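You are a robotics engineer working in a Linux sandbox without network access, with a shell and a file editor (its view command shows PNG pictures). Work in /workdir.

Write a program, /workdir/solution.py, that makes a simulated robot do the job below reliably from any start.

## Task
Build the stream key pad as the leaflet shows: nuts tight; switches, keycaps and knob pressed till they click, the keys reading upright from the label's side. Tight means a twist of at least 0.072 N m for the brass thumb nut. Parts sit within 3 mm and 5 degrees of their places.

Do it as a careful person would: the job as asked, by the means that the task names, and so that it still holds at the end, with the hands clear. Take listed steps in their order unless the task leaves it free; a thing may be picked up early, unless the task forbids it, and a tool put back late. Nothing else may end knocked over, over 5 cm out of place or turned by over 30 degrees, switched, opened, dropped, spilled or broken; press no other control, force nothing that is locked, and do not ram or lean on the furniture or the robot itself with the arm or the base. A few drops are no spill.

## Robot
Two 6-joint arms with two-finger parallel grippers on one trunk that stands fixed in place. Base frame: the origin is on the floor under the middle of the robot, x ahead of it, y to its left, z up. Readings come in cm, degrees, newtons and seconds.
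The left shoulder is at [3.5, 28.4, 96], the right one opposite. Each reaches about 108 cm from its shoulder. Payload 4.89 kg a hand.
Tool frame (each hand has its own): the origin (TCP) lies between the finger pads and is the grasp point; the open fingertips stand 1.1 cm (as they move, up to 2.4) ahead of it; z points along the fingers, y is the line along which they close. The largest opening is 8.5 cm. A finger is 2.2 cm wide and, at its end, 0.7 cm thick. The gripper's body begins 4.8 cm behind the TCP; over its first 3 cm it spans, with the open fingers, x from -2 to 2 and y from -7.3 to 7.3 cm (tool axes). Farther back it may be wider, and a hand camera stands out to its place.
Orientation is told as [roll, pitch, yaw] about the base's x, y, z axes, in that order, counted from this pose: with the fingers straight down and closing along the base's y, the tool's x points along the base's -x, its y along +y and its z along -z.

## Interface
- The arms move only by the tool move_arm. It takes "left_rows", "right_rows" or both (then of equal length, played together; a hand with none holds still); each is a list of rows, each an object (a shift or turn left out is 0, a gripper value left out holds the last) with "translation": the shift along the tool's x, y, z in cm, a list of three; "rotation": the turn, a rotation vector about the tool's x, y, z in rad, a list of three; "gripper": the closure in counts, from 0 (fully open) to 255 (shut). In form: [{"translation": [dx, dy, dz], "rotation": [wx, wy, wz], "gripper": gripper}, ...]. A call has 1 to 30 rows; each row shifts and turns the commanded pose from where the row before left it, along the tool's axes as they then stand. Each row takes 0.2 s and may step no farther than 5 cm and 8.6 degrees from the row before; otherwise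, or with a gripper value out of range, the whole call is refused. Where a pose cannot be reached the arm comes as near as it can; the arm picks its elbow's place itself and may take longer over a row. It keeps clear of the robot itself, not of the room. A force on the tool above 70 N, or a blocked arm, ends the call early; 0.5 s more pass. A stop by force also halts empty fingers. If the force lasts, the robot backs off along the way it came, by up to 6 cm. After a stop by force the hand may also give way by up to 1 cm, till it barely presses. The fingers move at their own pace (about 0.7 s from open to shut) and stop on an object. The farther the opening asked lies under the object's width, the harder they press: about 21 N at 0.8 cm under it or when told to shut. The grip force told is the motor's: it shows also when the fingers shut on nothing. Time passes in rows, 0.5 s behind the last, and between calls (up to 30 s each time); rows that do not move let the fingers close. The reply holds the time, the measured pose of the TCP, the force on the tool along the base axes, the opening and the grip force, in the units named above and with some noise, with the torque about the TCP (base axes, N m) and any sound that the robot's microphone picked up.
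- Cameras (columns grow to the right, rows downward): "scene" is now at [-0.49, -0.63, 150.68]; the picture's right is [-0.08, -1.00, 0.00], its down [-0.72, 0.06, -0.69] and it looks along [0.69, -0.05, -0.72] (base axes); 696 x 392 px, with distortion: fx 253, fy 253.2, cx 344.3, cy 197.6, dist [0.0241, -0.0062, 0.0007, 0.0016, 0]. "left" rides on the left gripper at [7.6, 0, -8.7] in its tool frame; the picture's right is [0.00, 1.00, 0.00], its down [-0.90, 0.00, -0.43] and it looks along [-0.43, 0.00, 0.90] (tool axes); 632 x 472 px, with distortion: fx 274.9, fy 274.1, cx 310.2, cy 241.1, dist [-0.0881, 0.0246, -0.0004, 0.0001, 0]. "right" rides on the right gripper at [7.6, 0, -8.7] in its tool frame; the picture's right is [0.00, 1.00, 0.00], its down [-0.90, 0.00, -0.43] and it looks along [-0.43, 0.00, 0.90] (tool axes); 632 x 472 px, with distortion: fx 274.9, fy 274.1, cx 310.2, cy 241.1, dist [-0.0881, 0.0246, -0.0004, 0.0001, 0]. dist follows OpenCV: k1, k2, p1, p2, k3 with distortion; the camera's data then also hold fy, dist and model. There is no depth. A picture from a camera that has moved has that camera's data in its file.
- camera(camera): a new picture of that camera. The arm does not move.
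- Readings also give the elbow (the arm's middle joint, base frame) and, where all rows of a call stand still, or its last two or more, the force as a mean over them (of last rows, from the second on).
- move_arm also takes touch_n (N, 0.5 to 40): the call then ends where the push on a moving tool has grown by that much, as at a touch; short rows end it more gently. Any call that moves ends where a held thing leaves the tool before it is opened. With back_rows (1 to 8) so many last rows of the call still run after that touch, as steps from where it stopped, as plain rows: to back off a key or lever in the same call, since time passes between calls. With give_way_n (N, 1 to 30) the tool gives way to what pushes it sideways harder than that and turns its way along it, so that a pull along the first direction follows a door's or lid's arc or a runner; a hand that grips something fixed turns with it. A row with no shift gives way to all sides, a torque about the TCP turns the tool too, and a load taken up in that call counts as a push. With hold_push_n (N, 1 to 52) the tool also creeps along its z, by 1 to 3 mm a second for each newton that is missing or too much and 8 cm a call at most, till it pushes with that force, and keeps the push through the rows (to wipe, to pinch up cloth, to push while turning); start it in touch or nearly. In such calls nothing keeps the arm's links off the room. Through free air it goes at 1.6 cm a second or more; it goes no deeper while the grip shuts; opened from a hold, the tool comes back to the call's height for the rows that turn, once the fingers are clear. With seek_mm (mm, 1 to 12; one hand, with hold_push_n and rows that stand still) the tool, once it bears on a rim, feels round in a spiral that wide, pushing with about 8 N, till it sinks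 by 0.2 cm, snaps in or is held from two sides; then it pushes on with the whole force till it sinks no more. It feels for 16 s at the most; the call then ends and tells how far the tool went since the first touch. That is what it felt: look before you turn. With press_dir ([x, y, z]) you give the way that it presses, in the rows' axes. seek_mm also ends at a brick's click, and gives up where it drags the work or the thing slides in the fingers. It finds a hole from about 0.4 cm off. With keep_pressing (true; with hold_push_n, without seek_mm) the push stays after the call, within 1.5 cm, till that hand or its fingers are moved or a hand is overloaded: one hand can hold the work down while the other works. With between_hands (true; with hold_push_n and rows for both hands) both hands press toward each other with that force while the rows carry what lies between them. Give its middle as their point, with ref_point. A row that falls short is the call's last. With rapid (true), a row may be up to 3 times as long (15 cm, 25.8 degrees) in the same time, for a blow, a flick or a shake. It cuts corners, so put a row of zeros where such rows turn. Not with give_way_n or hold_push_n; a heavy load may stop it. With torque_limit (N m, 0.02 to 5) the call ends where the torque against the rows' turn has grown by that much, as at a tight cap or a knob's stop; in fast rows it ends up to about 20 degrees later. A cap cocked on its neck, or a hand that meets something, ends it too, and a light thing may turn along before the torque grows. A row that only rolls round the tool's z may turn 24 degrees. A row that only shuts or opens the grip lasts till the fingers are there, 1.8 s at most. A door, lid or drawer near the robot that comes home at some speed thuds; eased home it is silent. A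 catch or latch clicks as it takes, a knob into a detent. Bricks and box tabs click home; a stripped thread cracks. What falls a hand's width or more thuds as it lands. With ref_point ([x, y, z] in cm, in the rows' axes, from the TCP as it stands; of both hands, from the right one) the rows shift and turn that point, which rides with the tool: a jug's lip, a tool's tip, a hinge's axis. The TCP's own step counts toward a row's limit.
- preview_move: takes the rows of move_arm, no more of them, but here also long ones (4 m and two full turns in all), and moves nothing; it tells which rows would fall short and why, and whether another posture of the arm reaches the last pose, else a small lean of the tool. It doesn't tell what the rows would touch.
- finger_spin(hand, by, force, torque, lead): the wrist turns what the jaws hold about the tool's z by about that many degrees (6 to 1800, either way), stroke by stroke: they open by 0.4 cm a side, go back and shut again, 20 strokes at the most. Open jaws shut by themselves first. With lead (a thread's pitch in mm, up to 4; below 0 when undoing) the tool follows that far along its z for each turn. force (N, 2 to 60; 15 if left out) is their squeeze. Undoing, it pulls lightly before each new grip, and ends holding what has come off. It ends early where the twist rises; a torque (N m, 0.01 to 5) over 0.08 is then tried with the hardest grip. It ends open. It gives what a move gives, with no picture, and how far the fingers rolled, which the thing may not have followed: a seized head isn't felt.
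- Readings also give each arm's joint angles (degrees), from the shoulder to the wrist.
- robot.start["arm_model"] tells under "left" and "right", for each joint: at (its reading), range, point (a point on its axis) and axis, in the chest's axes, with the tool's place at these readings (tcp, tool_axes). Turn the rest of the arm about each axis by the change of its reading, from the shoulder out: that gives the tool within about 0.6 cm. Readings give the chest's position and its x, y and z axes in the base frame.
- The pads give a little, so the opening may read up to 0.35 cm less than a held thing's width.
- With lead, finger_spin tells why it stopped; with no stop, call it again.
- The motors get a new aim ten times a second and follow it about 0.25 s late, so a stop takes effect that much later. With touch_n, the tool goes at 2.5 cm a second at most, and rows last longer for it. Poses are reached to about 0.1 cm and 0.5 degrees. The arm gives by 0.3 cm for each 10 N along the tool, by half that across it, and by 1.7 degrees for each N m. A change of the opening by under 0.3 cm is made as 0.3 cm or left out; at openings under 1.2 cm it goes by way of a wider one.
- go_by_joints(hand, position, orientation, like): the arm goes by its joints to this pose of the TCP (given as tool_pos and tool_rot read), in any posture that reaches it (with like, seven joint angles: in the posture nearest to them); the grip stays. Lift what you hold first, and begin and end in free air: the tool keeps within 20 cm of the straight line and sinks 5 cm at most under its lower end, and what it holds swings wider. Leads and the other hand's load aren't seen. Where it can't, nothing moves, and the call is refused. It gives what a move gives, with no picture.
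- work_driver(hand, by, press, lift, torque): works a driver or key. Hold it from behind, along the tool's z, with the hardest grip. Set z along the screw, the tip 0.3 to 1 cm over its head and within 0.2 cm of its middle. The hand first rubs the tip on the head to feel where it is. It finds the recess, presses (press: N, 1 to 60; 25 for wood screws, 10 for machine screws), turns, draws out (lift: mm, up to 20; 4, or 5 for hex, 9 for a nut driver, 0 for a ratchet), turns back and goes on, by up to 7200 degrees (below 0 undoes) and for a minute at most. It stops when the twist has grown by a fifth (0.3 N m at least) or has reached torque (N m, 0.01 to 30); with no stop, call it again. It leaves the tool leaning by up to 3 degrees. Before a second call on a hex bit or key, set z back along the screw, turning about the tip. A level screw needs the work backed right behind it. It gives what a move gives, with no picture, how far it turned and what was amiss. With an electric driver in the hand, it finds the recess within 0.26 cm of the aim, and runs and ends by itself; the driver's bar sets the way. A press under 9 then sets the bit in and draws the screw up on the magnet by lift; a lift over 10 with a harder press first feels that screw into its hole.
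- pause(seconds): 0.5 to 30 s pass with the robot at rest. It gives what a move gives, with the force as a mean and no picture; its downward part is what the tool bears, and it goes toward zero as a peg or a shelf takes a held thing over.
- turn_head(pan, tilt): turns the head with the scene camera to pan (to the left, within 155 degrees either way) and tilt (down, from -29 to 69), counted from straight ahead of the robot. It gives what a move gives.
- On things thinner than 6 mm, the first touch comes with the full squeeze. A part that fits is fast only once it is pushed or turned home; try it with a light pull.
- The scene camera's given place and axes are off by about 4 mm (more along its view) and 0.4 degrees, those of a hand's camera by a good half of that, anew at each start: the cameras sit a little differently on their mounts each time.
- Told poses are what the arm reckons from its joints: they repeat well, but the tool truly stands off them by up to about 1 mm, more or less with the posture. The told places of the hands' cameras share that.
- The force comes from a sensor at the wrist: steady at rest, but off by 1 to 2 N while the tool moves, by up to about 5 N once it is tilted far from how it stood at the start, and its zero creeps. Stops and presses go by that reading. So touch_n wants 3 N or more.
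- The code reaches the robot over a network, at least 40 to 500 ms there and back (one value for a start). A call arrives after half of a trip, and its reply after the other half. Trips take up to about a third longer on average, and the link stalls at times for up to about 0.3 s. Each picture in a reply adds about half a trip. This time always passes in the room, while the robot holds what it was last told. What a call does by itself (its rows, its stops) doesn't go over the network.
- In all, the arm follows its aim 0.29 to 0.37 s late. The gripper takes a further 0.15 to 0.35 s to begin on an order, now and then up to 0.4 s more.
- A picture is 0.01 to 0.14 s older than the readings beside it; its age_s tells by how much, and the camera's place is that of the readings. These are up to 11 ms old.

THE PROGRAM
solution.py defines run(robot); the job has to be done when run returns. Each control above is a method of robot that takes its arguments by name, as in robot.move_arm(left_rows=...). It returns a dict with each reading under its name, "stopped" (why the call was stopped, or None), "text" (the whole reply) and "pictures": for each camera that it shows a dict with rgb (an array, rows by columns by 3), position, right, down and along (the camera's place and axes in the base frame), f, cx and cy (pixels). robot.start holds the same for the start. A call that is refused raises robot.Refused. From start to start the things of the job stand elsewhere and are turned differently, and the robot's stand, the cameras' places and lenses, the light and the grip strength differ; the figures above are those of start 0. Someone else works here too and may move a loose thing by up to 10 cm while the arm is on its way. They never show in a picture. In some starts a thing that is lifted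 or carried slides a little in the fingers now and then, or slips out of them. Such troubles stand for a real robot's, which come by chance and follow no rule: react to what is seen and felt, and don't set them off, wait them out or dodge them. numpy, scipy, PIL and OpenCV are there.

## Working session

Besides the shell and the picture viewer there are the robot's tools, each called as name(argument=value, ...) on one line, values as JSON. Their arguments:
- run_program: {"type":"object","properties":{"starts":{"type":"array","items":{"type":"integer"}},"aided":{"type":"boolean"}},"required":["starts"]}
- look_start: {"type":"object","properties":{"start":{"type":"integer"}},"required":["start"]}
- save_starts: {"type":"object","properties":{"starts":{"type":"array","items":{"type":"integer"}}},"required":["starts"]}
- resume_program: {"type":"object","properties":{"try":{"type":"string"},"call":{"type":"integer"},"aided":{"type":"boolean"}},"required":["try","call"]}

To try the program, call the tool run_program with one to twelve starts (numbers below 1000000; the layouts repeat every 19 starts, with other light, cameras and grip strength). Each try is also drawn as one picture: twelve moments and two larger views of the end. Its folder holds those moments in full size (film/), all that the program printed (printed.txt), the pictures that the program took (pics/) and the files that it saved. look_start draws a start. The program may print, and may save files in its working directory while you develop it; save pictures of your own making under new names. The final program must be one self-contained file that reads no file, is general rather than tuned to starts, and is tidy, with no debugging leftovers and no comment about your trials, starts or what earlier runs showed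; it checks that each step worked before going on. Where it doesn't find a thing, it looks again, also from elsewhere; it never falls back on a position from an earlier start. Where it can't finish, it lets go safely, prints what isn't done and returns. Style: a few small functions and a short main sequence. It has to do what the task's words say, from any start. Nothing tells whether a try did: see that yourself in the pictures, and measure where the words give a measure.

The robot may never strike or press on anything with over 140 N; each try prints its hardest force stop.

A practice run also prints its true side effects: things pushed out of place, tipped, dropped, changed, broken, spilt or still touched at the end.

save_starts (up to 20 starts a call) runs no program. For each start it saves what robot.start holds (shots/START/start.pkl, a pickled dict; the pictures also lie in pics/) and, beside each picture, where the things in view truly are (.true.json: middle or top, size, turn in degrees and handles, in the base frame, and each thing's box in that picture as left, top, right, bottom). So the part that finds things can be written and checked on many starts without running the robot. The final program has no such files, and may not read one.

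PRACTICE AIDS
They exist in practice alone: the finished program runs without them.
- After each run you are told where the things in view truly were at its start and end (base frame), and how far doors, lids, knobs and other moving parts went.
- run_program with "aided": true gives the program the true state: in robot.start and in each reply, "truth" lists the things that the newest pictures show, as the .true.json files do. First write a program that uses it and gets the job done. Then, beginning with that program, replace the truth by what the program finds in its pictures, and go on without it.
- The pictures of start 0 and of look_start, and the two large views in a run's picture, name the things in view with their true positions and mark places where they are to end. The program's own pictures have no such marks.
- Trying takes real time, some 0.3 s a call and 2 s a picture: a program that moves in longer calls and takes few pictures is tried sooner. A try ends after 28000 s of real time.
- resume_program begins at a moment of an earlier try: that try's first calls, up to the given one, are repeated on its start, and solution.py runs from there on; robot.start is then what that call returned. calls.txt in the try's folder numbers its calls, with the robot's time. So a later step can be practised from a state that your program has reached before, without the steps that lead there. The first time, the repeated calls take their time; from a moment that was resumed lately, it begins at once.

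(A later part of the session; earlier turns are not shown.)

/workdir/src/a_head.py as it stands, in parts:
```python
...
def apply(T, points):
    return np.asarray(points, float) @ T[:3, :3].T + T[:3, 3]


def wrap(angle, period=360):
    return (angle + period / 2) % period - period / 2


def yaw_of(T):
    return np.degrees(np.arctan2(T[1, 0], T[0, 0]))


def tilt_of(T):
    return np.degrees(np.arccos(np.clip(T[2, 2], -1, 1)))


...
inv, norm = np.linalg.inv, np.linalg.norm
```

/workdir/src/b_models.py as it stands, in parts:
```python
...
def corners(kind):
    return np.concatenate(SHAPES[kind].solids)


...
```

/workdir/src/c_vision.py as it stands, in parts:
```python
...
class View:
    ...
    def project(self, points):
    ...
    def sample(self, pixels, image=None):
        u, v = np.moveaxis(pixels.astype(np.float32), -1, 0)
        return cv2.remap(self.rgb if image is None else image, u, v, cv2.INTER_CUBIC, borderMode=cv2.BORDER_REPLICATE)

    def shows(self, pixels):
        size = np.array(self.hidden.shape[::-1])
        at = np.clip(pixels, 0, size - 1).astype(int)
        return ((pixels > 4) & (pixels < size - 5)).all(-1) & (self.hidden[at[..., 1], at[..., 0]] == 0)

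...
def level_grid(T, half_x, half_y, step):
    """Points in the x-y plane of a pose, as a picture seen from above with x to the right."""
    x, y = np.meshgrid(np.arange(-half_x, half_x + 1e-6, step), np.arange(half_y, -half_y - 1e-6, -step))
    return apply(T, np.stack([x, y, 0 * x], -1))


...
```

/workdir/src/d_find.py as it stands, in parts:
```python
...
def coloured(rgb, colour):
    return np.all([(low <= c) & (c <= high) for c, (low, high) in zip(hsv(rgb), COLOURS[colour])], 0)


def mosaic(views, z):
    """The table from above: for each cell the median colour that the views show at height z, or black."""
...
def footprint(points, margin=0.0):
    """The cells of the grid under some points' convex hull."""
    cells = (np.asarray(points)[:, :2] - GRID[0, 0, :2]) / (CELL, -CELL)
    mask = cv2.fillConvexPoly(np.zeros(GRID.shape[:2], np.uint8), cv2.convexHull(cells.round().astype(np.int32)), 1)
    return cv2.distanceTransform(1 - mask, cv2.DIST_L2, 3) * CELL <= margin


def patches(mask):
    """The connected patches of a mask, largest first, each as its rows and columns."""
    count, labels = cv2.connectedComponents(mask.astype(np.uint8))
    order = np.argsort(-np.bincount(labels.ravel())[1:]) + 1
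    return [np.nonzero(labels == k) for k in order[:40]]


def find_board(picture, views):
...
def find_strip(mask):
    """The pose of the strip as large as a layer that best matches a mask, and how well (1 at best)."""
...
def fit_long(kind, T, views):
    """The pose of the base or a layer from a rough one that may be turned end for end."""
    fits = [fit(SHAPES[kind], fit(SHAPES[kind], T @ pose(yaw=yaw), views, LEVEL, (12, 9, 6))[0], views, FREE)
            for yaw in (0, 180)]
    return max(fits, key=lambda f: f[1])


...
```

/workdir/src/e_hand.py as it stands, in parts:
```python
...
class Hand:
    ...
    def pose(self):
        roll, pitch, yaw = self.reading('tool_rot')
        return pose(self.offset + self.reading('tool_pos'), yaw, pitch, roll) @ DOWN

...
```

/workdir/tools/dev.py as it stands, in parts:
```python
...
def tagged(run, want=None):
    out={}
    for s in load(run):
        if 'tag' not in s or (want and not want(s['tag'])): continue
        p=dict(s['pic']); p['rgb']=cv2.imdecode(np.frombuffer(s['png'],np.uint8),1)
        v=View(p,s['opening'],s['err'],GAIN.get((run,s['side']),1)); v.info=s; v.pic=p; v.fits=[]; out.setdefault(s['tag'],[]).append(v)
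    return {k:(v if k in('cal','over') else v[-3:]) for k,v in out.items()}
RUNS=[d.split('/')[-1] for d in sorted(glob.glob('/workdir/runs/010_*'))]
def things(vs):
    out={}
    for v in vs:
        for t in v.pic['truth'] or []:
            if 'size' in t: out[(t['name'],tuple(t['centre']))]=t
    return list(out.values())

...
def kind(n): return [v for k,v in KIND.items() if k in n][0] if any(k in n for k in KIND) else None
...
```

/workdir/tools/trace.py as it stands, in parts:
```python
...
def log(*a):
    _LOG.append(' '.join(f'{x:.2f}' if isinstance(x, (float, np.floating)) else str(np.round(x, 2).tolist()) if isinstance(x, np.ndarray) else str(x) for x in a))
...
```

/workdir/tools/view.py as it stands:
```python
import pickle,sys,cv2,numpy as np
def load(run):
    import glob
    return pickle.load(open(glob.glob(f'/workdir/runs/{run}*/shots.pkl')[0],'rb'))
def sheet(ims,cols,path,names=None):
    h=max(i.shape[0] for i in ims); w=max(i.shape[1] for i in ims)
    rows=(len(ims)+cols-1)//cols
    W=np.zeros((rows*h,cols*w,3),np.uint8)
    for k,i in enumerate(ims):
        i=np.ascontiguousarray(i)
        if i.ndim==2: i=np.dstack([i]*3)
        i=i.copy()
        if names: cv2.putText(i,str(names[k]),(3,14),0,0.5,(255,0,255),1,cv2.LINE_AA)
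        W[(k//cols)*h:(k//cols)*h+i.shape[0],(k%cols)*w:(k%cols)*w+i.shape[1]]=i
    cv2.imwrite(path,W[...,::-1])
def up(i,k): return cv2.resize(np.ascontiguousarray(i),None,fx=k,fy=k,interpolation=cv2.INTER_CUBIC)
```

View /workdir/start0/pics/000_scene.png

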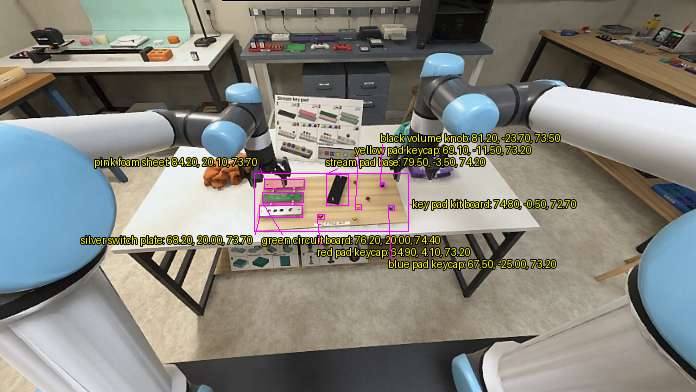

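```bash
cd /workdir && cat > scratch/t20.py <<'E'
exec(open('/workdir/tools/dev.py').read())
ims=[]
for r in RUNS:
    d=tagged(r,lambda t:t=='over' or kind(t) in('base','foam','plate','circuit board')); vs=d['over']; t0=time.time()
    m=mosaic(vs,73.3); t1=time.time()
    B=find_board(m,vs); th=things(vs)
    tb=[t for t in th if 'kit board' in t['name']][0]
    out=[f"board {B[:2,3]-tb['centre'][:2]} {yaw_of(B)-tb['yaw']:.1f}"]
    for p,z in ((BASE,74.0),(LAYERS[0],73.8),(LAYERS[1],73.7),(LAYERS[2],74.0)):
        mask=coloured(m,p.colour)
        if p.kind=='plate': mask&=footprint(apply(B,corners('kit board')),-0)
        T,q=find_strip(mask)
        t=[t for t in th if kind(t['name'])==p.kind][0]
        out.append(f"{p.kind[:2]} q{q:.2f} e{norm(T[:2,3]-t['centre'][:2]):.1f} y{wrap(yaw_of(T)-t['yaw'],180):.0f}")
    print(r[-2:],*out,f'{t1-t0:.1f} {time.time()-t1:.1f}')
    ims.append(m.clip(0,255).astype(np.uint8))
sheet(ims,5,'scratch/a.png',[r[-2:] for r in RUNS])
E
python3 scratch/t20.py
```

```text
21 board [-0.029 -0.072] 0.2 ba q0.98 e0.1 y-1 fo q1.00 e0.3 y0 ci q0.94 e0.3 y0 pl q0.95 e0.8 y0 0.4 2.2
23 board [-0.106  0.024] 0.1 ba q0.93 e0.3 y0 fo q1.00 e0.1 y0 ci q0.90 e0.5 y2 pl q0.94 e0.3 y0 0.3 2.1
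27 board [-0.09   0.037] 0.3 ba q0.94 e0.0 y-1 fo q1.00 e0.2 y1 ci q0.95 e0.1 y1 pl q0.95 e0.9 y1 0.3 2.2
29 board [-0.038 -0.012] 0.1 ba q0.95 e0.3 y-1 fo q1.00 e0.1 y0 ci q0.94 e0.1 y0 pl q0.94 e0.3 y0 0.3 2.1
30 board [ 0.038 -0.02 ] 0.3 ba q0.95 e0.4 y-1 fo q0.99 e0.3 y1 ci q0.92 e0.1 y-1 pl q0.92 e0.2 y1 0.3 2.3
31 board [ 0.111 -0.133] 0.0 ba q0.96 e0.2 y1 fo q1.00 e0.4 y1 ci q0.96 e0.1 y1 pl q0.94 e0.2 y1 0.3 2.2
32 board [ 0.108 -0.066] -0.1 ba q0.92 e0.2 y-1 fo q0.99 e0.1 y1 ci q0.95 e0.1 y1 pl q0.91 e0.3 y-2 0.3 2.3
34 board [-0.15  -0.111] 0.1 ba q0.97 e0.3 y-1 fo q0.99 e0.2 y1 ci q0.96 e0.2 y1 pl q0.94 e0.4 y-2 0.4 2.2
35 board [ 0.022 -0.076] -0.2 ba q1.00 e0.1 y0 fo q1.00 e0.3 y0 ci q0.95 e0.1 y-0 pl q0.94 e0.3 y0 0.3 2.3
36 board [-0.07  -0.017] 0.4 ba q0.96 e0.2 y0 fo q1.00 e0.3 y0 ci q0.94 e0.0 y0 pl q0.95 e0.3 y0 0.4 2.2
```

View /workdir/scratch/a.png

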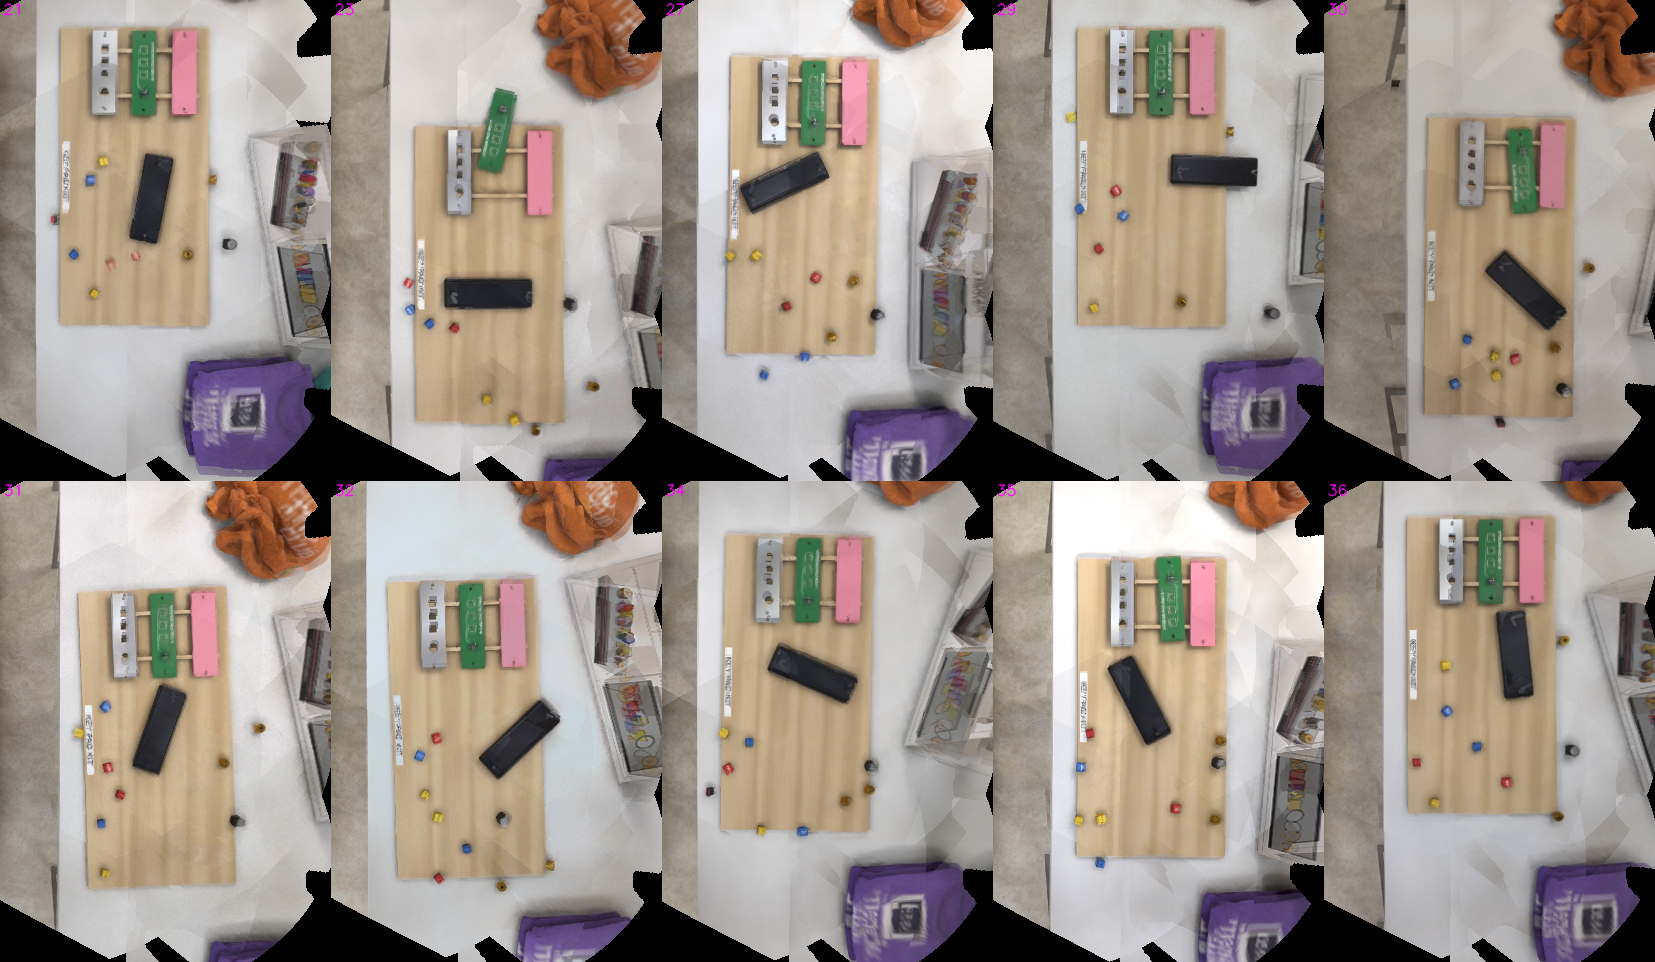

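```bash
cd /workdir && for r in 005 006 007 008; do echo == $r; grep -v '^  #' runs/${r}_start0/log.txt | grep -E '^(held|down|lies|over|pushed|sits|spun|nut|base|plate)' | cut -c1-110; done; grep -h heard runs/00[5-9]*/log.txt | cut -c1-260 | head
```

```text
== 005
base [79.51, -3.6, 72.77] y-16.7 t0.0 0.95
held [-0.02, -0.03, -0.29, -0.14, -1.97, 0.03] 0.63
base [79.52, -3.57, 72.77] y-16.7 t0.0 1.00
held [-0.02, -0.06, 3.38, 0.44, 0.1, 0.12] 0.65
down [-0.01, 0.0, 1.2, -0.04, -0.38, 0.21] 1.20
lies [-0.0, -0.02, 1.38, 0.06, 0.65, 0.21] 0.98
held [0.05, 0.07, -0.04, 0.08, -0.05, 0.1] 0.98
held [0.01, -0.0, 3.51, -0.03, -0.25, -0.53] 0.97
down [0.0, 0.03, 1.91, 0.08, 0.25, 0.02] 1.60
lies [-0.0, -0.01, 1.75, 0.02, 0.27, 0.21] 0.95
plate [68.23, 19.86, 73.52] y-89.7 t0.0 0.98
held [-0.01, 0.01, 0.01, -0.08, 0.06, 0.05] 0.97
held [0.06, 0.01, 3.41, -0.15, -0.26, -0.22] 0.99
down [0.03, -0.02, 1.86, -0.08, 0.06, -0.13] 1.76
lies [0.05, 0.02, 1.95, -0.11, 0.4, -0.22] 0.95
== 006
nut [83.33, -11.77, 72.75] y-0.0 t0.0 0.88
plate [79.47, -3.42, 74.68] y-16.8 t0.0 0.91
held [-0.05, -0.03, 0.12, -0.0, -0.07, -0.0] 1.00
plate [79.47, -3.44, 74.68] y-16.9 t0.0 0.86
over [0.0, 0.05, 1.28, -0.1, -0.17, 0.17]
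down [0.01, 0.01, 0.61, -0.1, -0.07, -0.33]
spun [-0.2, -0.01, 0.49, 0.4, 0.03, -0.33]
nut [-0.13, -0.0, 0.46, 0.11, -0.51, 0.0] 0.89
spun [-0.07, 0.07, 0.41, -0.28, 0.82, -121.03]
nut [-0.04, 0.12, 0.32, -0.38, 0.01, -0.0] 0.98
plate [79.43, -3.56, 74.68] y-16.9 t0.0 0.55
== 007
plate [79.42, -3.38, 74.68] y-16.8 t0.0 0.80
held [0.03, -0.0, 0.0, 0.05, 0.04, -0.55] 0.86
plate [79.47, -3.43, 74.68] y-16.9 t0.0 0.49
over [-0.01, 0.05, 1.55, 0.15, 0.14, -0.16]
down [0.02, 0.05, 0.39, 0.15, 0.24, -0.16]
pushed [0.02, 0.03, 0.11, 0.05, 0.14, -0.16]
pushed [0.03, 0.05, 0.1, 0.15, 0.14, -0.16]
pushed [-0.03, 0.03, 0.02, 0.05, 0.04, -0.16]
pushed [0.02, 0.03, -0.03, 0.05, 0.04, -0.16]
== 008
plate [79.44, -3.35, 74.68] y-16.9 t0.0 0.81
held [0.06, -0.0, 0.0, 0.02, -0.13, 0.11] 1.00
plate [79.57, -3.35, 74.68] y-16.8 t0.0 0.64
over [-0.02, 0.01, 1.65, -0.08, -0.03, 0.13]
down [-0.04, 0.02, 0.16, -0.08, -0.03, 0.13]
pushed [-0.03, 0.05, 0.16, -0.08, -0.03, 0.13]
pushed [-0.03, 0.07, 0.15, -0.08, -0.03, 0.13]
pushed [-0.04, 0.06, 0.05, -0.18, 0.07, 0.13]
sits [-0.0, -0.0, -0.2, 0.0, -0.0, -0.29] 0.85
held [0.07, -0.05, 0.0, -0.03, 0.23, -0.0] 0.98
plate [79.5, -3.34, 74.68] y-16.9 t0.0 0.85
over [-0.08, 0.03, 1.7, -0.03, -0.07, -0.09]
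down [-0.08, 0.02, 0.85, 0.07, 0.03, 0.01]
pushed [-0.01, 0.03, 0.3, 0.07, -0.07, -0.09]
pushed [0.01, 0.05, 0.25, 0.07, -0.07, 0.01]
pushed [0.01, 0.05, 0.22, 0.07, -0.07, -0.09]
pushed [0.05, 0.05, 0.19, 0.07, -0.17, -0.09]
pushed [0.02, 0.02, -0.03, 0.07, -0.37, 0.01]
sits [0.0, 0.0, 0.12, -0.0, -0.0, 0.0] 0.83
plate [79.44, -3.3, 74.68] y-16.7 t0.0 0.82
plate [79.27, -3.11, 74.68] y-17.3 t0.0 0.26
plate [79.42, -3.14, 74.68] y-19.5 t0.0 0.09
plate [79.51, -3.14, 74.68] y-20.0 t0.0 0.12
  #21 348.7 r {'hold_push_n': 20} [75.1,-2.08,77.63] [0.0,0.0,-16.5] F[-6.4,-3.2,20.4] Tz-0.01 w1.48 16.3 heard: snap
  #19 384.2 r {'hold_push_n': 12} [75.23,-2.07,78.32] [0.0,0.3,-17.1] F[-4.4,-1.8,11.2] Tz-0.01 w1.72 14.3 heard: snap
  #44 423.8 r {'hold_push_n': 20} [83.39,-4.55,77.84] [0.1,-0.5,-17.1] F[-2.8,-2.5,17.9] Tz0.03 w2.12 20.0 heard: snap
```

```bash
cd /workdir && cat > scratch/t21.py <<'E'
exec(open('/workdir/tools/dev.py').read())
def label_contrast(T, view):
    eye=(inv(T)@view.pose)[:3,3]
    slant=np.degrees(np.arctan2(-eye[1]-2.8, eye[2]-0.8))
    if slant<20: return None
    px=view.project(level_grid(T@pose((0,-2.78,0.82),roll=90),7.5,0.2,0.1))
    ok=view.shows(px)
    if ok.mean()<0.9: return None
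    g=view.sample(px).min(2).mean(0)
    return int(slant),int(np.median(g[40:111])),int(np.median(np.r_[g[:25],g[-25:]]))
for r in RUNS:
    d=tagged(r,lambda t:t=='over' or kind(t) in('base','foam','plate','circuit board')); vs=d['over']
    m=mosaic(vs,73.5); th=things(vs); B=find_board(m,vs); out=[]
    for p,z in ((BASE,72.7),(LAYERS[0],73.5),(LAYERS[1],73.5),(LAYERS[2],73.5)):
        mask=coloured(m,p.colour)
        if p.kind=='plate': mask&=footprint(apply(B,corners('kit board')),-0)
        T,q=find_strip(mask); T[2,3]=z; t0=time.time()
        T,q=fit_long(p.kind,T,vs); dt=time.time()-t0
        tag=[k for k in d if kind(k)==p.kind]
        t=[t for t in th if kind(t['name'])==p.kind][0]
        s=f"{p.kind[:2]} q{q:.2f} e{norm(T[:2,3]-t['centre'][:2]):.2f} z{T[2,3]:.2f} y{wrap(yaw_of(T)-t['yaw']):.0f} t{tilt_of(T):.0f}"
        if tag:
            T1,q1=fit_long(p.kind,T,d[tag[0]]); s+=f" | q{q1:.2f} d{norm(T1[:3,3]-T[:3,3]):.2f} y{wrap(yaw_of(T1)-t['yaw']):.0f}"
        out.append(s)
        if p is BASE:
            Tb=T1 if abs(wrap(yaw_of(T1)-t['yaw']))<90 else T1@pose(yaw=180)
            lab=[[c for c in (label_contrast(Tb@pose(yaw=y),v) for v in vs+d[tag[0]]) if c] for y in (0,180)]
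    print(r[-2:],' ; '.join(out),f'{dt:.1f}s'); print('    ',lab[0],'\n    ',lab[1])
E
python3 scratch/t21.py
```

```text
21 ba q0.64 e0.14 z72.49 y0 t1 | q0.92 d0.16 y-0 ; fo q0.72 e0.15 z73.56 y-0 t2 | q0.92 d0.11 y180 ; ci q0.63 e0.14 z73.50 y-0 t1 | q0.90 d0.10 y-0 ; pl q0.62 e0.15 z73.56 y-0 t4 | q0.88 d0.07 y-0 0.3s
     [(31, 87, 32), (37, 101, 27), (27, 63, 21), (20, 16, 21)] 
     []
23 ba q0.73 e0.09 z72.52 y1 t1 | q0.77 d0.17 y-179 ; fo q0.70 e0.03 z73.50 y-0 t3 | q0.93 d0.07 y-0 ; ci q0.71 e0.10 z73.02 y0 t6 | q0.89 d0.06 y0 ; pl q0.70 e0.07 z73.53 y0 t4 | q0.87 d0.08 y0 0.4s
     [] 
     [(28, 30, 38)]
27 ba q0.61 e0.05 z72.56 y0 t1 | q0.80 d0.10 y0 ; fo q0.63 e0.05 z73.61 y0 t3 | q0.80 d0.10 y-179 ; ci q0.46 e0.20 z73.54 y2 t3 | q0.83 d0.18 y1 ; pl q0.62 e0.04 z73.58 y1 t3 | q0.70 d0.13 y1 0.3s
     [(39, 73, 17)] 
     [(39, 40, 44)]
29 ba q0.75 e0.09 z72.35 y0 t1 | q0.93 d0.14 y0 ; fo q0.75 e0.05 z73.55 y-0 t4 | q0.89 d0.08 y-180 ; ci q0.81 e0.04 z73.45 y0 t1 | q0.92 d0.06 y0 ; pl q0.68 e0.04 z73.53 y-0 t3 | q0.92 d0.05 y0 0.4s
     [(35, 81, 33)] 
     [(22, 21, 34), (41, 16, 25)]
30 ba q0.64 e0.09 z72.54 y-180 t1 | q0.81 d0.43 y-180 ; fo q0.58 e0.07 z73.70 y-0 t4 | q0.83 d0.09 y0 ; ci q0.62 e0.08 z73.50 y0 t1 | q0.84 d0.05 y0 ; pl q0.65 e0.09 z73.46 y0 t1 | q0.80 d0.02 y0 0.5s
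     [] 
     [(33, 16, 15), (21, 31, 30), (42, 43, 42)]
31 ba q0.67 e0.07 z72.75 y0 t1 | q0.87 d0.15 y179 ; fo q0.62 e0.04 z73.81 y-180 t5 | q0.94 d0.27 y0 ; ci q0.68 e0.05 z73.53 y0 t1 | q0.94 d0.02 y0 ; pl q0.63 e0.10 z73.73 y0 t5 | q0.85 d0.21 y0 0.4s
     [] 
     [(45, 16, 18), (29, 30, 34)]
32 ba q0.70 e0.17 z72.63 y0 t1 | q0.77 d0.16 y-179 ; fo q0.63 e0.13 z73.68 y-0 t4 | q0.87 d0.14 y-0 ; ci q0.68 e0.08 z73.54 y-0 t1 | q0.94 d0.02 y-0 ; pl q0.64 e0.07 z73.66 y-0 t4 | q0.86 d0.15 y-0 0.3s
     [] 
     [(24, 30, 29), (37, 26, 25), (26, 21, 28)]
34 ba q0.64 e0.20 z72.75 y-0 t1 | q0.76 d0.38 y-1 ; fo q0.49 e0.17 z73.51 y179 t2 | q0.84 d0.13 y-0 ; ci q0.47 e0.07 z73.50 y-0 t0 | q0.85 d0.10 y-0 ; pl q0.47 e0.24 z73.50 y-1 t4 | q0.81 d0.10 y-0 0.3s
     [(35, 69, 19)] 
     [(53, 16, 15)]
35 ba q0.58 e0.07 z72.67 y1 t1 | q0.71 d0.09 y0 ; fo q0.79 e0.08 z73.65 y180 t4 | q0.88 d0.16 y-0 ; ci q0.75 e0.07 z73.61 y0 t1 | q0.95 d0.14 y0 ; pl q0.77 e0.12 z73.52 y-0 t3 | q0.89 d0.05 y-0 0.4s
     [] 
     [(33, 17, 16), (45, 15, 15)]
36 ba q0.69 e0.06 z72.47 y180 t1 | q0.66 d0.15 y0 ; fo q0.74 e0.10 z73.40 y180 t3 | q0.73 d0.14 y-180 ; ci q0.73 e0.07 z73.36 y0 t1 | q0.78 d0.09 y0 ; pl q0.71 e0.04 z73.44 y0 t4 | q0.79 d0.08 y0 0.3s
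     [] 
     [(41, 14, 16), (45, 19, 19)]
```

```bash
cd /workdir && cat > scratch/t22.py <<'E'
exec(open('/workdir/tools/dev.py').read())
ims=[]
for r in RUNS:
    vs=tagged(r,lambda t:t=='over')['over']; m=mosaic(vs,73.5); th=[t for t in things(vs) if kind(t['name']) in('nut','knob','keycap','switch')]
    plain=coloured(m,'wood')|coloured(m,'grey')
    clutter=cv2.morphologyEx((~plain&m.any(2)).astype(np.uint8),cv2.MORPH_OPEN,np.ones((3,3)))
    out=[];fal=[]
    for cells in patches(clutter):
        a=len(cells[0])*CELL**2
        if a>9: continue
        at=GRID[cells].mean(0); d=norm(GRID-at,axis=2); ring=plain[(d>1.7)&(d<2.7)].mean()
        t=min(th,key=lambda t:norm(t['centre'][:2]-at[:2])); e=norm(t['centre'][:2]-at[:2])
        sh={c:coloured(m,c)[cells].mean() for c in('red','blue','yellow','brass','dark')}
        s=' '.join(f'{c[:2]}{v:.1f}' for c,v in sh.items() if v>0.1)
        if e<1.2: out.append(f"{t['name'][0]}{kind(t['name'])[:2]} a{a:.1f} {s}"+(f' R{ring:.1f}' if ring<0.9 else '')+(f' e{e:.1f}' if e>0.5 else ''))
        elif ring>0.6: fal.append(f'({at[0]:.0f},{at[1]:.0f}) a{a:.1f} R{ring:.1f} {s}')
    print(r[-2:],len(out),'; '.join(sorted(out))); print('   F:','; '.join(fal))
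    im=m.clip(0,255).astype(np.uint8); im[clutter>0]=im[clutter>0]//2+np.array([0,127,127],np.uint8); ims.append(im)
sheet(ims,5,'scratch/a.png',[r[-2:] for r in RUNS])
E
python3 scratch/t22.py
```

```text
21 9 bke a3.1 bl0.7; bnu a1.8 ye0.8 br0.9; bnu a3.4 ye0.7 br0.9; bsw a2.3 bl0.9; rke a1.3 re0.1; rke a2.3 re0.2; rsw a1.5 re0.3 da0.2; yke a3.5 ye0.9 br0.3; ysw a2.5 ye1.0 br0.4
   F: (99,-39) a6.8 R0.7 da1.0; (109,-15) a5.4 R0.8 ye0.4 br0.4; (113,-8) a4.5 R0.8 da1.0; (110,11) a4.4 R0.8 da0.2; (95,-39) a4.1 R0.9 da1.0; (108,3) a2.8 R1.0 ye0.1 da0.7; (105,7) a1.8 R0.8 da0.3; (93,-5) a1.3 R1.0 da1.0; (69,29) a0.8 R0.9 da1.0; (108,-7) a0.7 R0.8 re0.1 br0.3; (69,26) a0.7 R1.0 da1.0; (110,-21) a0.6 R0.9 ye0.3 br0.5; (49,39) a0.6 R0.7 ; (50,22) a0.6 R0.8 ; (52,27) a0.5 R0.9 ; (106,-21) a0.5 R0.9 da1.0; (104,5) a0.5 R0.8 ; (69,32) a0.5 R1.0 da1.0; (48,41) a0.4 R0.6 
23 9 bke a3.2 bl0.7; bkn a3.3 da1.0 e0.8; bnu a2.0 ye0.6 br0.8 e0.7; bnu a2.6 ye0.8 br1.0 e0.7; bsw a2.4 bl0.9; rke a2.7 re0.4; rsw a3.3 re0.8; yke a4.2 ye1.0 br0.8; ysw a3.2 ye0.9 br0.9
   F: (114,-27) a4.4 R0.9 re0.1; (57,28) a3.3 R0.7 ; (52,23) a1.4 R0.7 ; (52,34) a1.3 R0.8 ; (58,37) a0.8 R0.6 ; (50,22) a0.7 R0.8 ; (58,30) a0.6 R0.7 ; (58,41) a0.6 R0.7 ; (54,24) a0.6 R0.8 ; (51,24) a0.6 R0.8 ; (55,5) a0.6 R0.8 ; (73,9) a0.5 R1.0 da1.0; (110,-26) a0.5 R0.9 da1.0; (110,-25) a0.5 R0.9 da1.0; (110,-28) a0.5 R0.9 da1.0; (111,-29) a0.5 R0.9 da1.0; (56,42) a0.5 R0.6 ; (73,11) a0.5 R1.0 da1.0; (110,-27) a0.5 R0.9 da1.0; (110,-24) a0.5 R1.0 da1.0
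27 9 bke a3.2 bl0.6; bkn a2.3 da1.0 e0.8; bnu a3.2 ye0.6 br0.9; bnu a3.4 ye0.5 br0.9; bsw a3.2 bl0.6 e0.5; rke a4.1 re0.6; rsw a3.3 re0.8; yke a4.0 ye0.9 br0.5; ysw a2.6 ye0.9 br0.3
   F: (98,-49) a5.9 R0.8 da1.0; (108,-14) a3.6 R0.9 da1.0; (108,5) a3.6 R0.8 br0.1; (109,8) a3.0 R0.9 br0.3; (95,-50) a2.9 R0.9 da0.9; (100,-22) a2.6 R0.9 da1.0; (103,-22) a2.5 R0.9 ; (107,2) a2.4 R0.8 ; (104,-19) a2.3 R0.8 da0.1; (100,-26) a1.8 R0.9 da1.0; (108,-21) a1.4 R0.9 da1.0; (104,-11) a1.2 R0.8 br0.3; (107,7) a0.8 R0.7 ; (108,-23) a0.8 R0.9 da1.0; (103,-29) a0.8 R0.9 ye0.2 br0.8; (95,-48) a0.7 R0.9 da0.7; (107,0) a0.5 R0.8 ; (54,29) a0.4 R0.9 ; (51,31) a0.4 R0.9 ; (108,-26) a0.4 R1.0 da1.0; (103,-12) a0.4 R0.8 ye0.1 br0.1
29 8 bke a3.0 bl0.6; bnu a1.6 ye0.7 br0.8 e0.6; bnu a3.6 ye0.5 br1.0; bsw a2.8 bl0.8; rke a4.6 re0.6; rsw a3.2 re0.8; yke a3.2 ye0.6; ysw a2.8 ye1.0 br0.2
   F: (100,-39) a7.0 R0.8 da1.0; (110,2) a6.2 R0.9 da1.0; (114,-3) a2.4 R0.9 ye0.7 br0.3; (114,0) a2.2 R0.8 bl0.6 da0.1; (114,3) a2.0 R0.8 re0.4; (103,-18) a1.8 R1.0 da1.0; (110,-4) a1.2 R0.9 da1.0; (110,-7) a1.1 R0.9 da1.0; (109,-10) a1.0 R1.0 da1.0; (74,26) a0.8 R1.0 da1.0; (74,29) a0.8 R1.0 da1.0; (59,40) a0.7 R0.8 da1.0; (114,-10) a0.6 R1.0 ye0.6 br1.0; (114,5) a0.2 R0.9 
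30 9 bke a3.5 bl0.7 da0.2; bkn a3.2 da0.9 e0.6; bnu a2.4 ye0.5 br1.0 e0.7; bnu a4.3 ye0.3 br0.9; bsw a2.6 bl0.8; rke a4.4 re0.6; rsw a3.7 da0.7 e0.6; yke a4.5 ye0.9 br0.7; ysw a3.2 ye0.9 br0.8
   F: (63,42) a2.8 R1.0 da1.0; (62,27) a2.4 R0.9 da0.9; (114,-13) a2.0 R0.8 da1.0; (60,20) a1.2 R0.7 ; (77,11) a1.1 R0.9 da1.0; (77,13) a1.0 R0.9 da1.0; (112,-20) a1.0 R0.7 da1.0; (113,-16) a0.7 R0.7 da1.0; (51,1) a0.7 R0.8 ; (77,7) a0.6 R1.0 da1.0; (63,24) a0.6 R0.8 ; (59,7) a0.5 R0.7 ; (62,3) a0.4 R0.8 ; (58,22) a0.4 R0.9 ; (62,5) a0.4 R0.7 ; (57,7) a0.4 R0.6 ; (63,18) a0.4 R0.8 ; (55,-3) a0.4 R0.8 ; (48,-30) a0.2 R0.9 
31 9 bke a3.3 bl0.8; bkn a2.4 da1.0 e0.8; bnu a2.4 ye0.8 br0.9 e0.6; bnu a3.4 ye0.5 br1.0; bsw a2.6 bl0.8; rke a3.9 re0.6; rsw a3.4 re0.8; yke a3.1 ye0.8 br0.2; ysw a3.0 ye0.9 br0.6
   F: (112,-14) a4.4 R0.7 da1.0; (110,-7) a2.6 R0.9 da1.0; (114,-8) a2.1 R0.9 re0.2; (114,5) a1.7 R0.9 ye0.4 br0.3 da0.5; (113,1) a1.1 R0.9 ye0.3 br0.7 da0.2; (73,15) a1.0 R1.0 da1.0; (59,-36) a0.8 R1.0 da1.0; (114,10) a0.6 R0.9 da1.0; (111,-9) a0.5 R0.9 da1.0; (73,12) a0.5 R1.0 da1.0; (114,-4) a0.5 R0.9 ye0.5 br0.9; (114,8) a0.4 R0.9 da1.0; (111,-10) a0.4 R0.9 da1.0
32 9 bke a3.2 bl0.8; bkn a2.0 da1.0 e0.5; bnu a2.2 ye0.6 br0.9; bnu a2.5 ye0.8 br0.9; bsw a2.9 bl0.8; rke a4.2 re0.7; rsw a3.1 re0.7; yke a3.9 ye1.0 br0.3; ysw a2.6 ye1.0 br0.3
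   F: (109,-7) a3.2 R0.8 ye0.4 br0.1; (106,13) a2.6 R0.7 bl0.1 da0.5; (107,-12) a2.5 R0.9 da1.0; (112,-0) a1.1 R0.9 da1.0; (110,-4) a1.1 R0.7 ; (112,3) a1.0 R0.9 da1.0; (51,25) a0.8 R0.8 ; (106,21) a0.8 R0.8 ; (112,-13) a0.7 R0.9 br0.5 da0.2; (106,1) a0.7 R0.7 ; (51,30) a0.6 R0.9 ; (112,1) a0.5 R0.9 da1.0; (53,38) a0.5 R0.8 ; (106,22) a0.4 R1.0 ye0.1 br0.8 da0.1; (113,-2) a0.4 R0.9 da1.0; (106,9) a0.4 R0.9 br0.3; (105,8) a0.4 R0.9 da0.4; (107,10) a0.4 R0.8 ye0.2 br0.2; (52,25) a0.4 R0.8 ; (52,26) a0.4 R0.8 
34 9 bke a4.2 bl0.7; bkn a2.2 da1.0 e0.8; bnu a3.0 ye0.5 br0.9; bnu a3.5 ye0.4 br1.0; bsw a2.7 bl0.7; rke a3.9 re0.7; rsw a2.1 re0.1 da0.8; yke a3.2 ye0.9 br0.2; ysw a2.8 ye0.9 br0.5
   F: (95,-44) a7.5 R0.7 da1.0; (106,-2) a2.5 R0.9 ; (107,8) a2.3 R0.7 ; (105,3) a1.8 R0.7 ; (110,0) a1.4 R0.9 da1.0; (109,8) a0.9 R0.7 ye0.2 br0.6; (105,-1) a0.8 R0.9 ; (112,16) a0.8 R0.7 da1.0; (110,13) a0.8 R0.9 da1.0; (109,7) a0.6 R0.8 ; (109,-2) a0.5 R0.9 da1.0; (107,1) a0.4 R0.6 ; (50,23) a0.4 R0.9 ; (48,-29) a0.3 R0.9 ; (48,-21) a0.2 R0.9 ; (48,-12) a0.2 R0.9 
35 9 bke a3.2 bl0.9; bkn a2.1 da1.0 e0.9; bnu a3.3 ye0.5 br1.0; bnu a3.9 ye0.5 br0.9; bsw a3.4 bl0.6 e0.6; rke a4.3 re0.7; rsw a3.3 re0.8; yke a4.2 ye0.9 br0.3; ysw a2.8 ye0.9 br0.3
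   F: (104,-23) a8.0 R0.9 da1.0; (100,-49) a6.4 R0.8 da1.0; (113,-24) a5.8 R0.8 da1.0; (113,-15) a3.9 R0.8 da1.0; (113,-1) a3.5 R0.9 ye0.8 br0.8; (105,-15) a2.6 R0.9 da1.0; (111,-4) a2.3 R1.0 da0.9; (108,-19) a2.1 R0.7 ye0.3 br0.2; (110,-7) a1.7 R0.9 ye0.4 br0.9; (114,2) a1.4 R0.7 bl0.3 da0.4; (58,41) a1.2 R0.7 ; (106,-29) a1.1 R0.9 ye0.1 br0.4; (109,-12) a0.8 R0.7 ye0.1 br0.9; (105,-12) a0.7 R0.9 da1.0; (49,38) a0.7 R0.6 ; (50,38) a0.6 R0.7 ; (54,39) a0.6 R0.8 ; (74,16) a0.6 R1.0 da1.0; (59,27) a0.5 R0.9 ; (56,27) a0.5 R0.8 ; (58,43) a0.5 R0.7 ; (51,32) a0.5 R0.9 
36 8 bke a3.4 bl0.7; bnu a1.8 ye0.7 br0.8 e0.6; bnu a2.5 ye0.4 br1.0 e0.5; bsw a2.8 bl0.8; rke a4.7 re0.7; rsw a3.0 re0.7; yke a4.1 ye0.9 br0.6; ysw a2.7 ye1.0 br0.6
   F: (100,-44) a8.7 R0.7 da1.0; (112,-9) a7.9 R0.9 da1.0; (113,13) a4.0 R0.6 da1.0; (114,-3) a3.5 R1.0 re0.1 da0.2; (109,-1) a2.5 R1.0 da1.0; (97,-10) a2.1 R1.0 da1.0; (112,7) a1.8 R0.8 da0.9; (112,5) a1.4 R0.8 da0.9; (112,10) a1.3 R0.8 ye0.4 br0.2 da0.5; (113,10) a1.2 R0.6 ye0.7 br0.7; (113,0) a1.2 R0.9 br0.9; (73,30) a0.8 R1.0 da1.0; (73,28) a0.8 R1.0 da1.0; (58,41) a0.8 R0.7 ; (73,24) a0.7 R1.0 da1.0; (59,28) a0.7 R0.9 ; (52,37) a0.5 R0.7 
```

```bash
cd /workdir && cat > scratch/t23.py <<'E'
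exec(open('/workdir/tools/dev.py').read())
ims=[]
for r in RUNS:
    vs=tagged(r,lambda t:t=='over')['over']; z=73.5
    points, layers = GRID + (0, 0, z), []
    for view in vs:
        pixels = view.project(points)
        seen = view.shows(pixels) & (norm((points - view.pose[:3, 3])[..., :2], axis=2) < 1.4 * (view.pose[2, 3] - z))
        c=view.sample(pixels); lv=np.log(c.mean(2)+10)
        # local texture: difference from a large median
        med=cv2.medianBlur((lv*40).astype(np.uint8),21)/40
        layers.append(np.where(seen, np.abs(lv-med)>0.12, np.nan))
    import warnings; warnings.simplefilter('ignore')
    f=np.nan_to_num(np.nanmean(layers,0))
    ims.append((f*255).astype(np.uint8))
sheet(ims,5,'scratch/a.png',[r[-2:] for r in RUNS])
E
python3 scratch/t23.py
```

```text
/workdir/scratch/t23.py:9: RuntimeWarning: invalid value encountered in log
  c=view.sample(pixels); lv=np.log(c.mean(2)+10)
/workdir/scratch/t23.py:11: RuntimeWarning: invalid value encountered in cast
  med=cv2.medianBlur((lv*40).astype(np.uint8),21)/40
```

View /workdir/scratch/a.png

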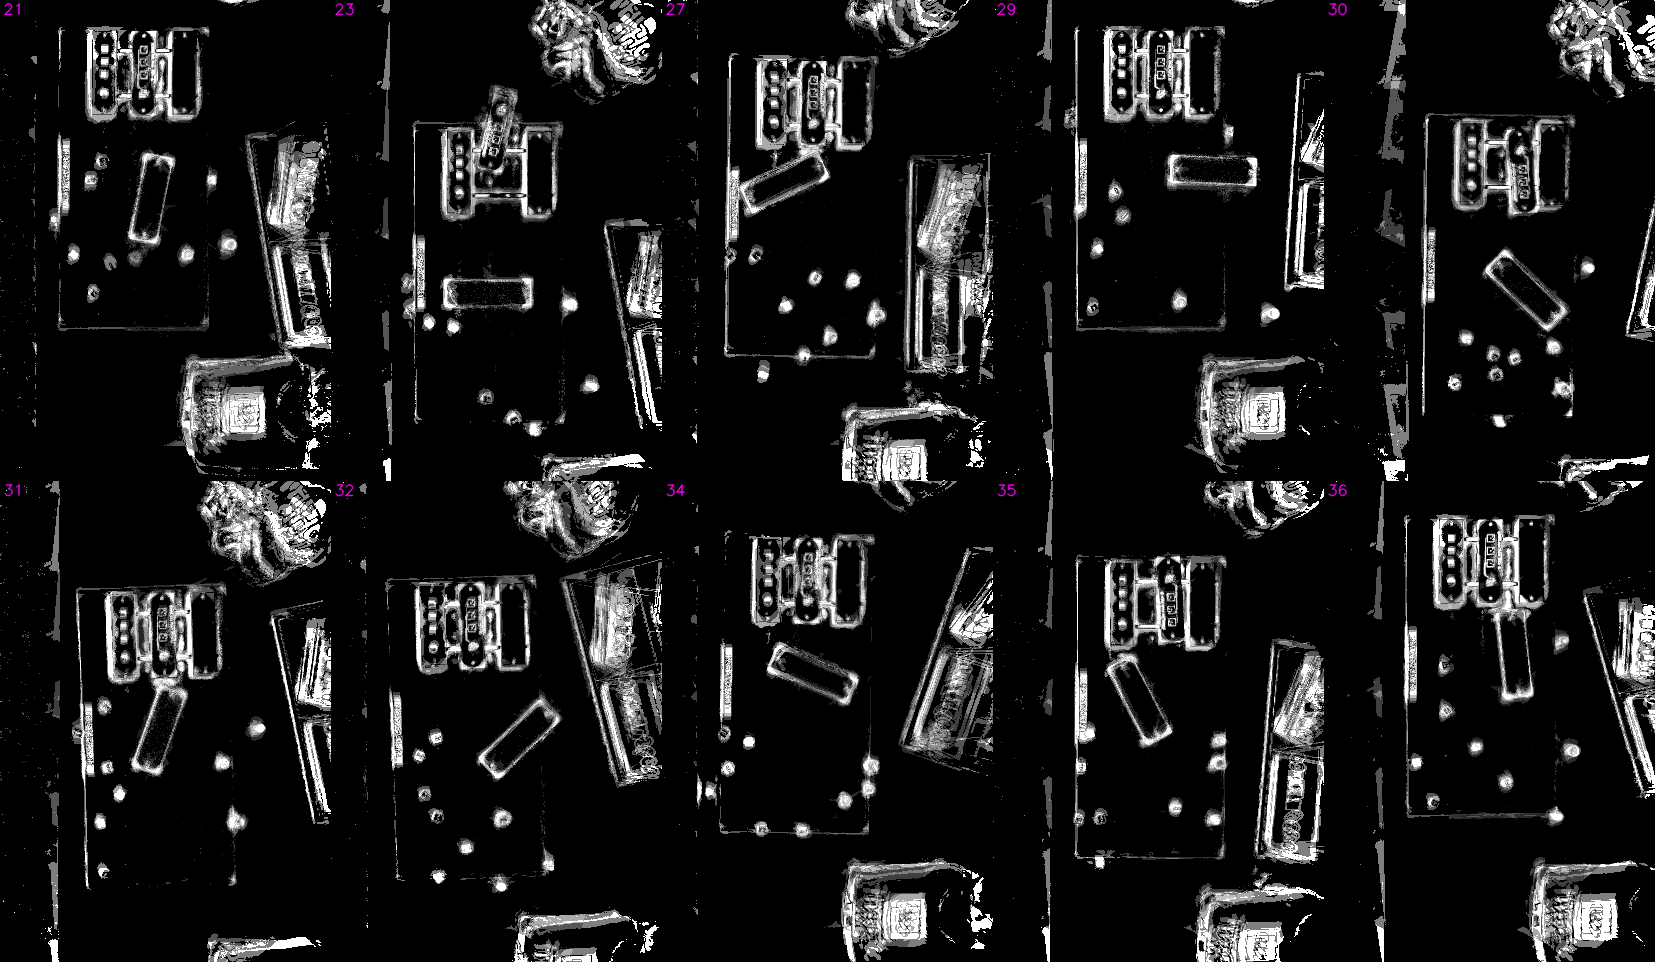

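```bash
cd /workdir && grep -h -i -E 'left the|leaves|stopped|held' runs/00[4-9]*/log.txt | grep '#' | sed 's/.* w[0-9.]* //' | cut -c1-230 | sort | uniq -c | sort -rn | head -8; grep -h finger_spin runs/00[6-9]*/log.txt | cut -c1-420 | head -8; ls runs/008_start0/film
```

```text
      1 20.7 stopped in row 8 (right hand): the force on the tool changed by as much as was asked; the commanded pose now lies on the row's line,as far along as the tool got
      1 20.5 stopped in row 8 (left hand): the force on the tool changed by as much as was asked; the commanded pose now lies on the row's line,as far along as the tool got
      1 20.2 stopped in row 6 (right hand): the force on the tool changed by as much as was asked; the commanded pose now lies on the row's line,as far along as the tool got
      1 16.8 stopped in row 7 (right hand): the force on the tool changed by as much as was asked; the commanded pose now lies on the row's line,as far along as the tool got
      1 16.6 stopped in row 8 (left hand): the force on the tool changed by as much as was asked; the commanded pose now lies on the row's line,as far along as the tool got
      1 16.2 stopped in row 5 (right hand): the force on the tool changed by as much as was asked; the commanded pose now lies on the row's line,as far along as the tool got
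      1 14.6 stopped in row 8 (right hand): the force on the tool changed by as much as was asked; the commanded pose now lies on the row's line,as far along as the tool got
      1 13.1 fingers rolled: 0.0 / strokes: 0 / stopped: the grip shut on nothing
  #26 185.9 r finger_spin{'by': 360,'lead': 0.8,'torque': 0.08} [86.5,-5.67,78.09] [0.5,0.1,-17.1] F[0.0,0.1,-0.4] Tz-0.01 w2.88 0.0 fingers rolled: 360.0 / strokes: 4
  #28 249.8 r finger_spin{'by': 1800,'lead': 0.8,'torque': 0.08} [86.51,-5.67,77.98] [-0.6,0.2,-137.8] F[0.4,-0.2,-0.1] Tz-0.01 w2.96 0.1 fingers rolled: 1020.0 / strokes: 7
  #1 318.6 r finger_spin{'by': 1800,'lead': 0.7,'torque': 0.085} [86.52,-5.58,77.77] [0.4,0.6,13.2] F[0.2,-0.3,0.1] Tz-0.02 w2.88 0.1 fingers rolled: 795.0 / strokes: 7 / stopped: the twist at the wrist rose to the torque asked for
  #55 451.4 r finger_spin{'by': 60,'lead': 0.7,'torque': 0.1} [86.65,-5.77,77.71] [0.0,0.2,-112.4] F[4.6,-1.9,-1.6] Tz-0.03 w2.8 0.0 fingers rolled: 1.0 / strokes: 2 / stopped: the twist at the wrist rose to the torque asked for
  #57 472.9 r finger_spin{'by': 60,'lead': 0.7,'torque': 0.13} [86.34,-5.65,77.49] [0.3,0.1,-67.3] F[-0.4,-0.3,-0.2] Tz-0.01 w0.0 13.1 fingers rolled: 0.0 / strokes: 0 / stopped: the grip shut on nothing
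  #2 331.1 r finger_spin{'by': 60,'lead': 0.7,'torque': 0.1} [86.54,-5.55,77.76] [0.3,0.6,13.2] F[0.0,0.0,-0.8] Tz-0.01 w2.88 0.1 fingers rolled: 0.0 / strokes: 2 / stopped: the twist at the wrist rose to the torque asked for
  #4 344.3 r finger_spin{'by': 60,'lead': 0.7,'torque': 0.12} [86.54,-5.55,77.75] [0.2,0.6,9.4] F[-0.1,-0.7,0.1] Tz-0.01 w2.88 0.0 fingers rolled: 0.0 / strokes: 2 / stopped: the twist at the wrist rose to the torque asked for
  #6 361.1 r finger_spin{'by': 60,'lead': 0.7,'torque': 0.15} [86.54,-5.56,77.75] [0.0,0.5,-26.3] F[0.0,-0.2,0.1] Tz-0.02 w2.84 0.0 fingers rolled: 47.0 / strokes: 2 / stopped: the twist at the wrist rose to the torque asked for
00_186s.png
01_250s.png
02_319s.png
03_337s.png
04_355s.png
05_375s.png
06_375s.png
07_396s.png
08_417s.png
09_451s.png
10_476s.png
11_495s.png
```

```bash
cd /workdir && sed -n '/#5[3-9] /p' runs/008_start0/log.txt | cut -c1-300; grep -h 'stopped' runs/00[5]*/log.txt | cut -c1-400 | head -5; python3 -c "
import cv2,numpy as np
a=[cv2.imread('runs/008_start0/film/'+f) for f in ('07_396s.png','09_451s.png')]
print(a[0].shape)
cv2.imwrite('scratch/a.png',np.hstack(a))"
```

```text
  #53 shot 15
  #54 438.3 r  [86.67,-5.63,77.54] [-0.1,0.2,-76.6] F[3.0,-0.6,-4.2] Tz0.01 w2.8 0.0 
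  #55 451.4 r finger_spin{'by': 60,'lead': 0.7,'torque': 0.1} [86.65,-5.77,77.71] [0.0,0.2,-112.4] F[4.6,-1.9,-1.6] Tz-0.03 w2.8 0.0 fingers rolled: 1.0 / strokes: 2 / stopped: the twist at the wrist rose to the torque asked for
  #56 shot 16
  #57 472.9 r finger_spin{'by': 60,'lead': 0.7,'torque': 0.13} [86.34,-5.65,77.49] [0.3,0.1,-67.3] F[-0.4,-0.3,-0.2] Tz-0.01 w0.0 13.1 fingers rolled: 0.0 / strokes: 0 / stopped: the grip shut on nothing
  #58 shot 17
  #59 474.8 r pause{'seconds': 0.5} [86.34,-5.65,77.49] [0.3,0.1,-67.3] F[-0.3,-0.3,-0.4] Tz-0.01 w0.0 13.6 
  #14 24.8 l  [84.17,19.96,75.47] [0.0,0.2,-89.8] F[0.1,0.3,-0.1] Tz0.0 w4.6 1.7 stopped in row 1 (left hand): the held thing left the tool; the commanded pose is now the measured one
  #24 41.5 l {'touch_n': 3} [79.57,-3.59,76.29] [0.1,1.8,-16.5] F[-0.4,-0.2,0.8] Tz0.0 w4.56 1.1 stopped in row 9 (left hand): the force on the tool changed by as much as was asked; the commanded pose now lies on the row's line,as far along as the tool got
  #47 76.2 l {'touch_n': 3} [79.41,-3.53,76.52] [0.2,0.2,-16.5] F[0.0,-0.3,0.7] Tz0.01 w4.8 16.6 stopped in row 8 (left hand): the force on the tool changed by as much as was asked; the commanded pose now lies on the row's line,as far along as the tool got
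  #70 111.8 l {'touch_n': 3} [79.52,-3.6,76.76] [0.3,-0.2,-16.8] F[-0.7,-0.4,0.7] Tz-0.01 w4.8 20.5 stopped in row 8 (left hand): the force on the tool changed by as much as was asked; the commanded pose now lies on the row's line,as far along as the tool got
(400, 640, 3)
```

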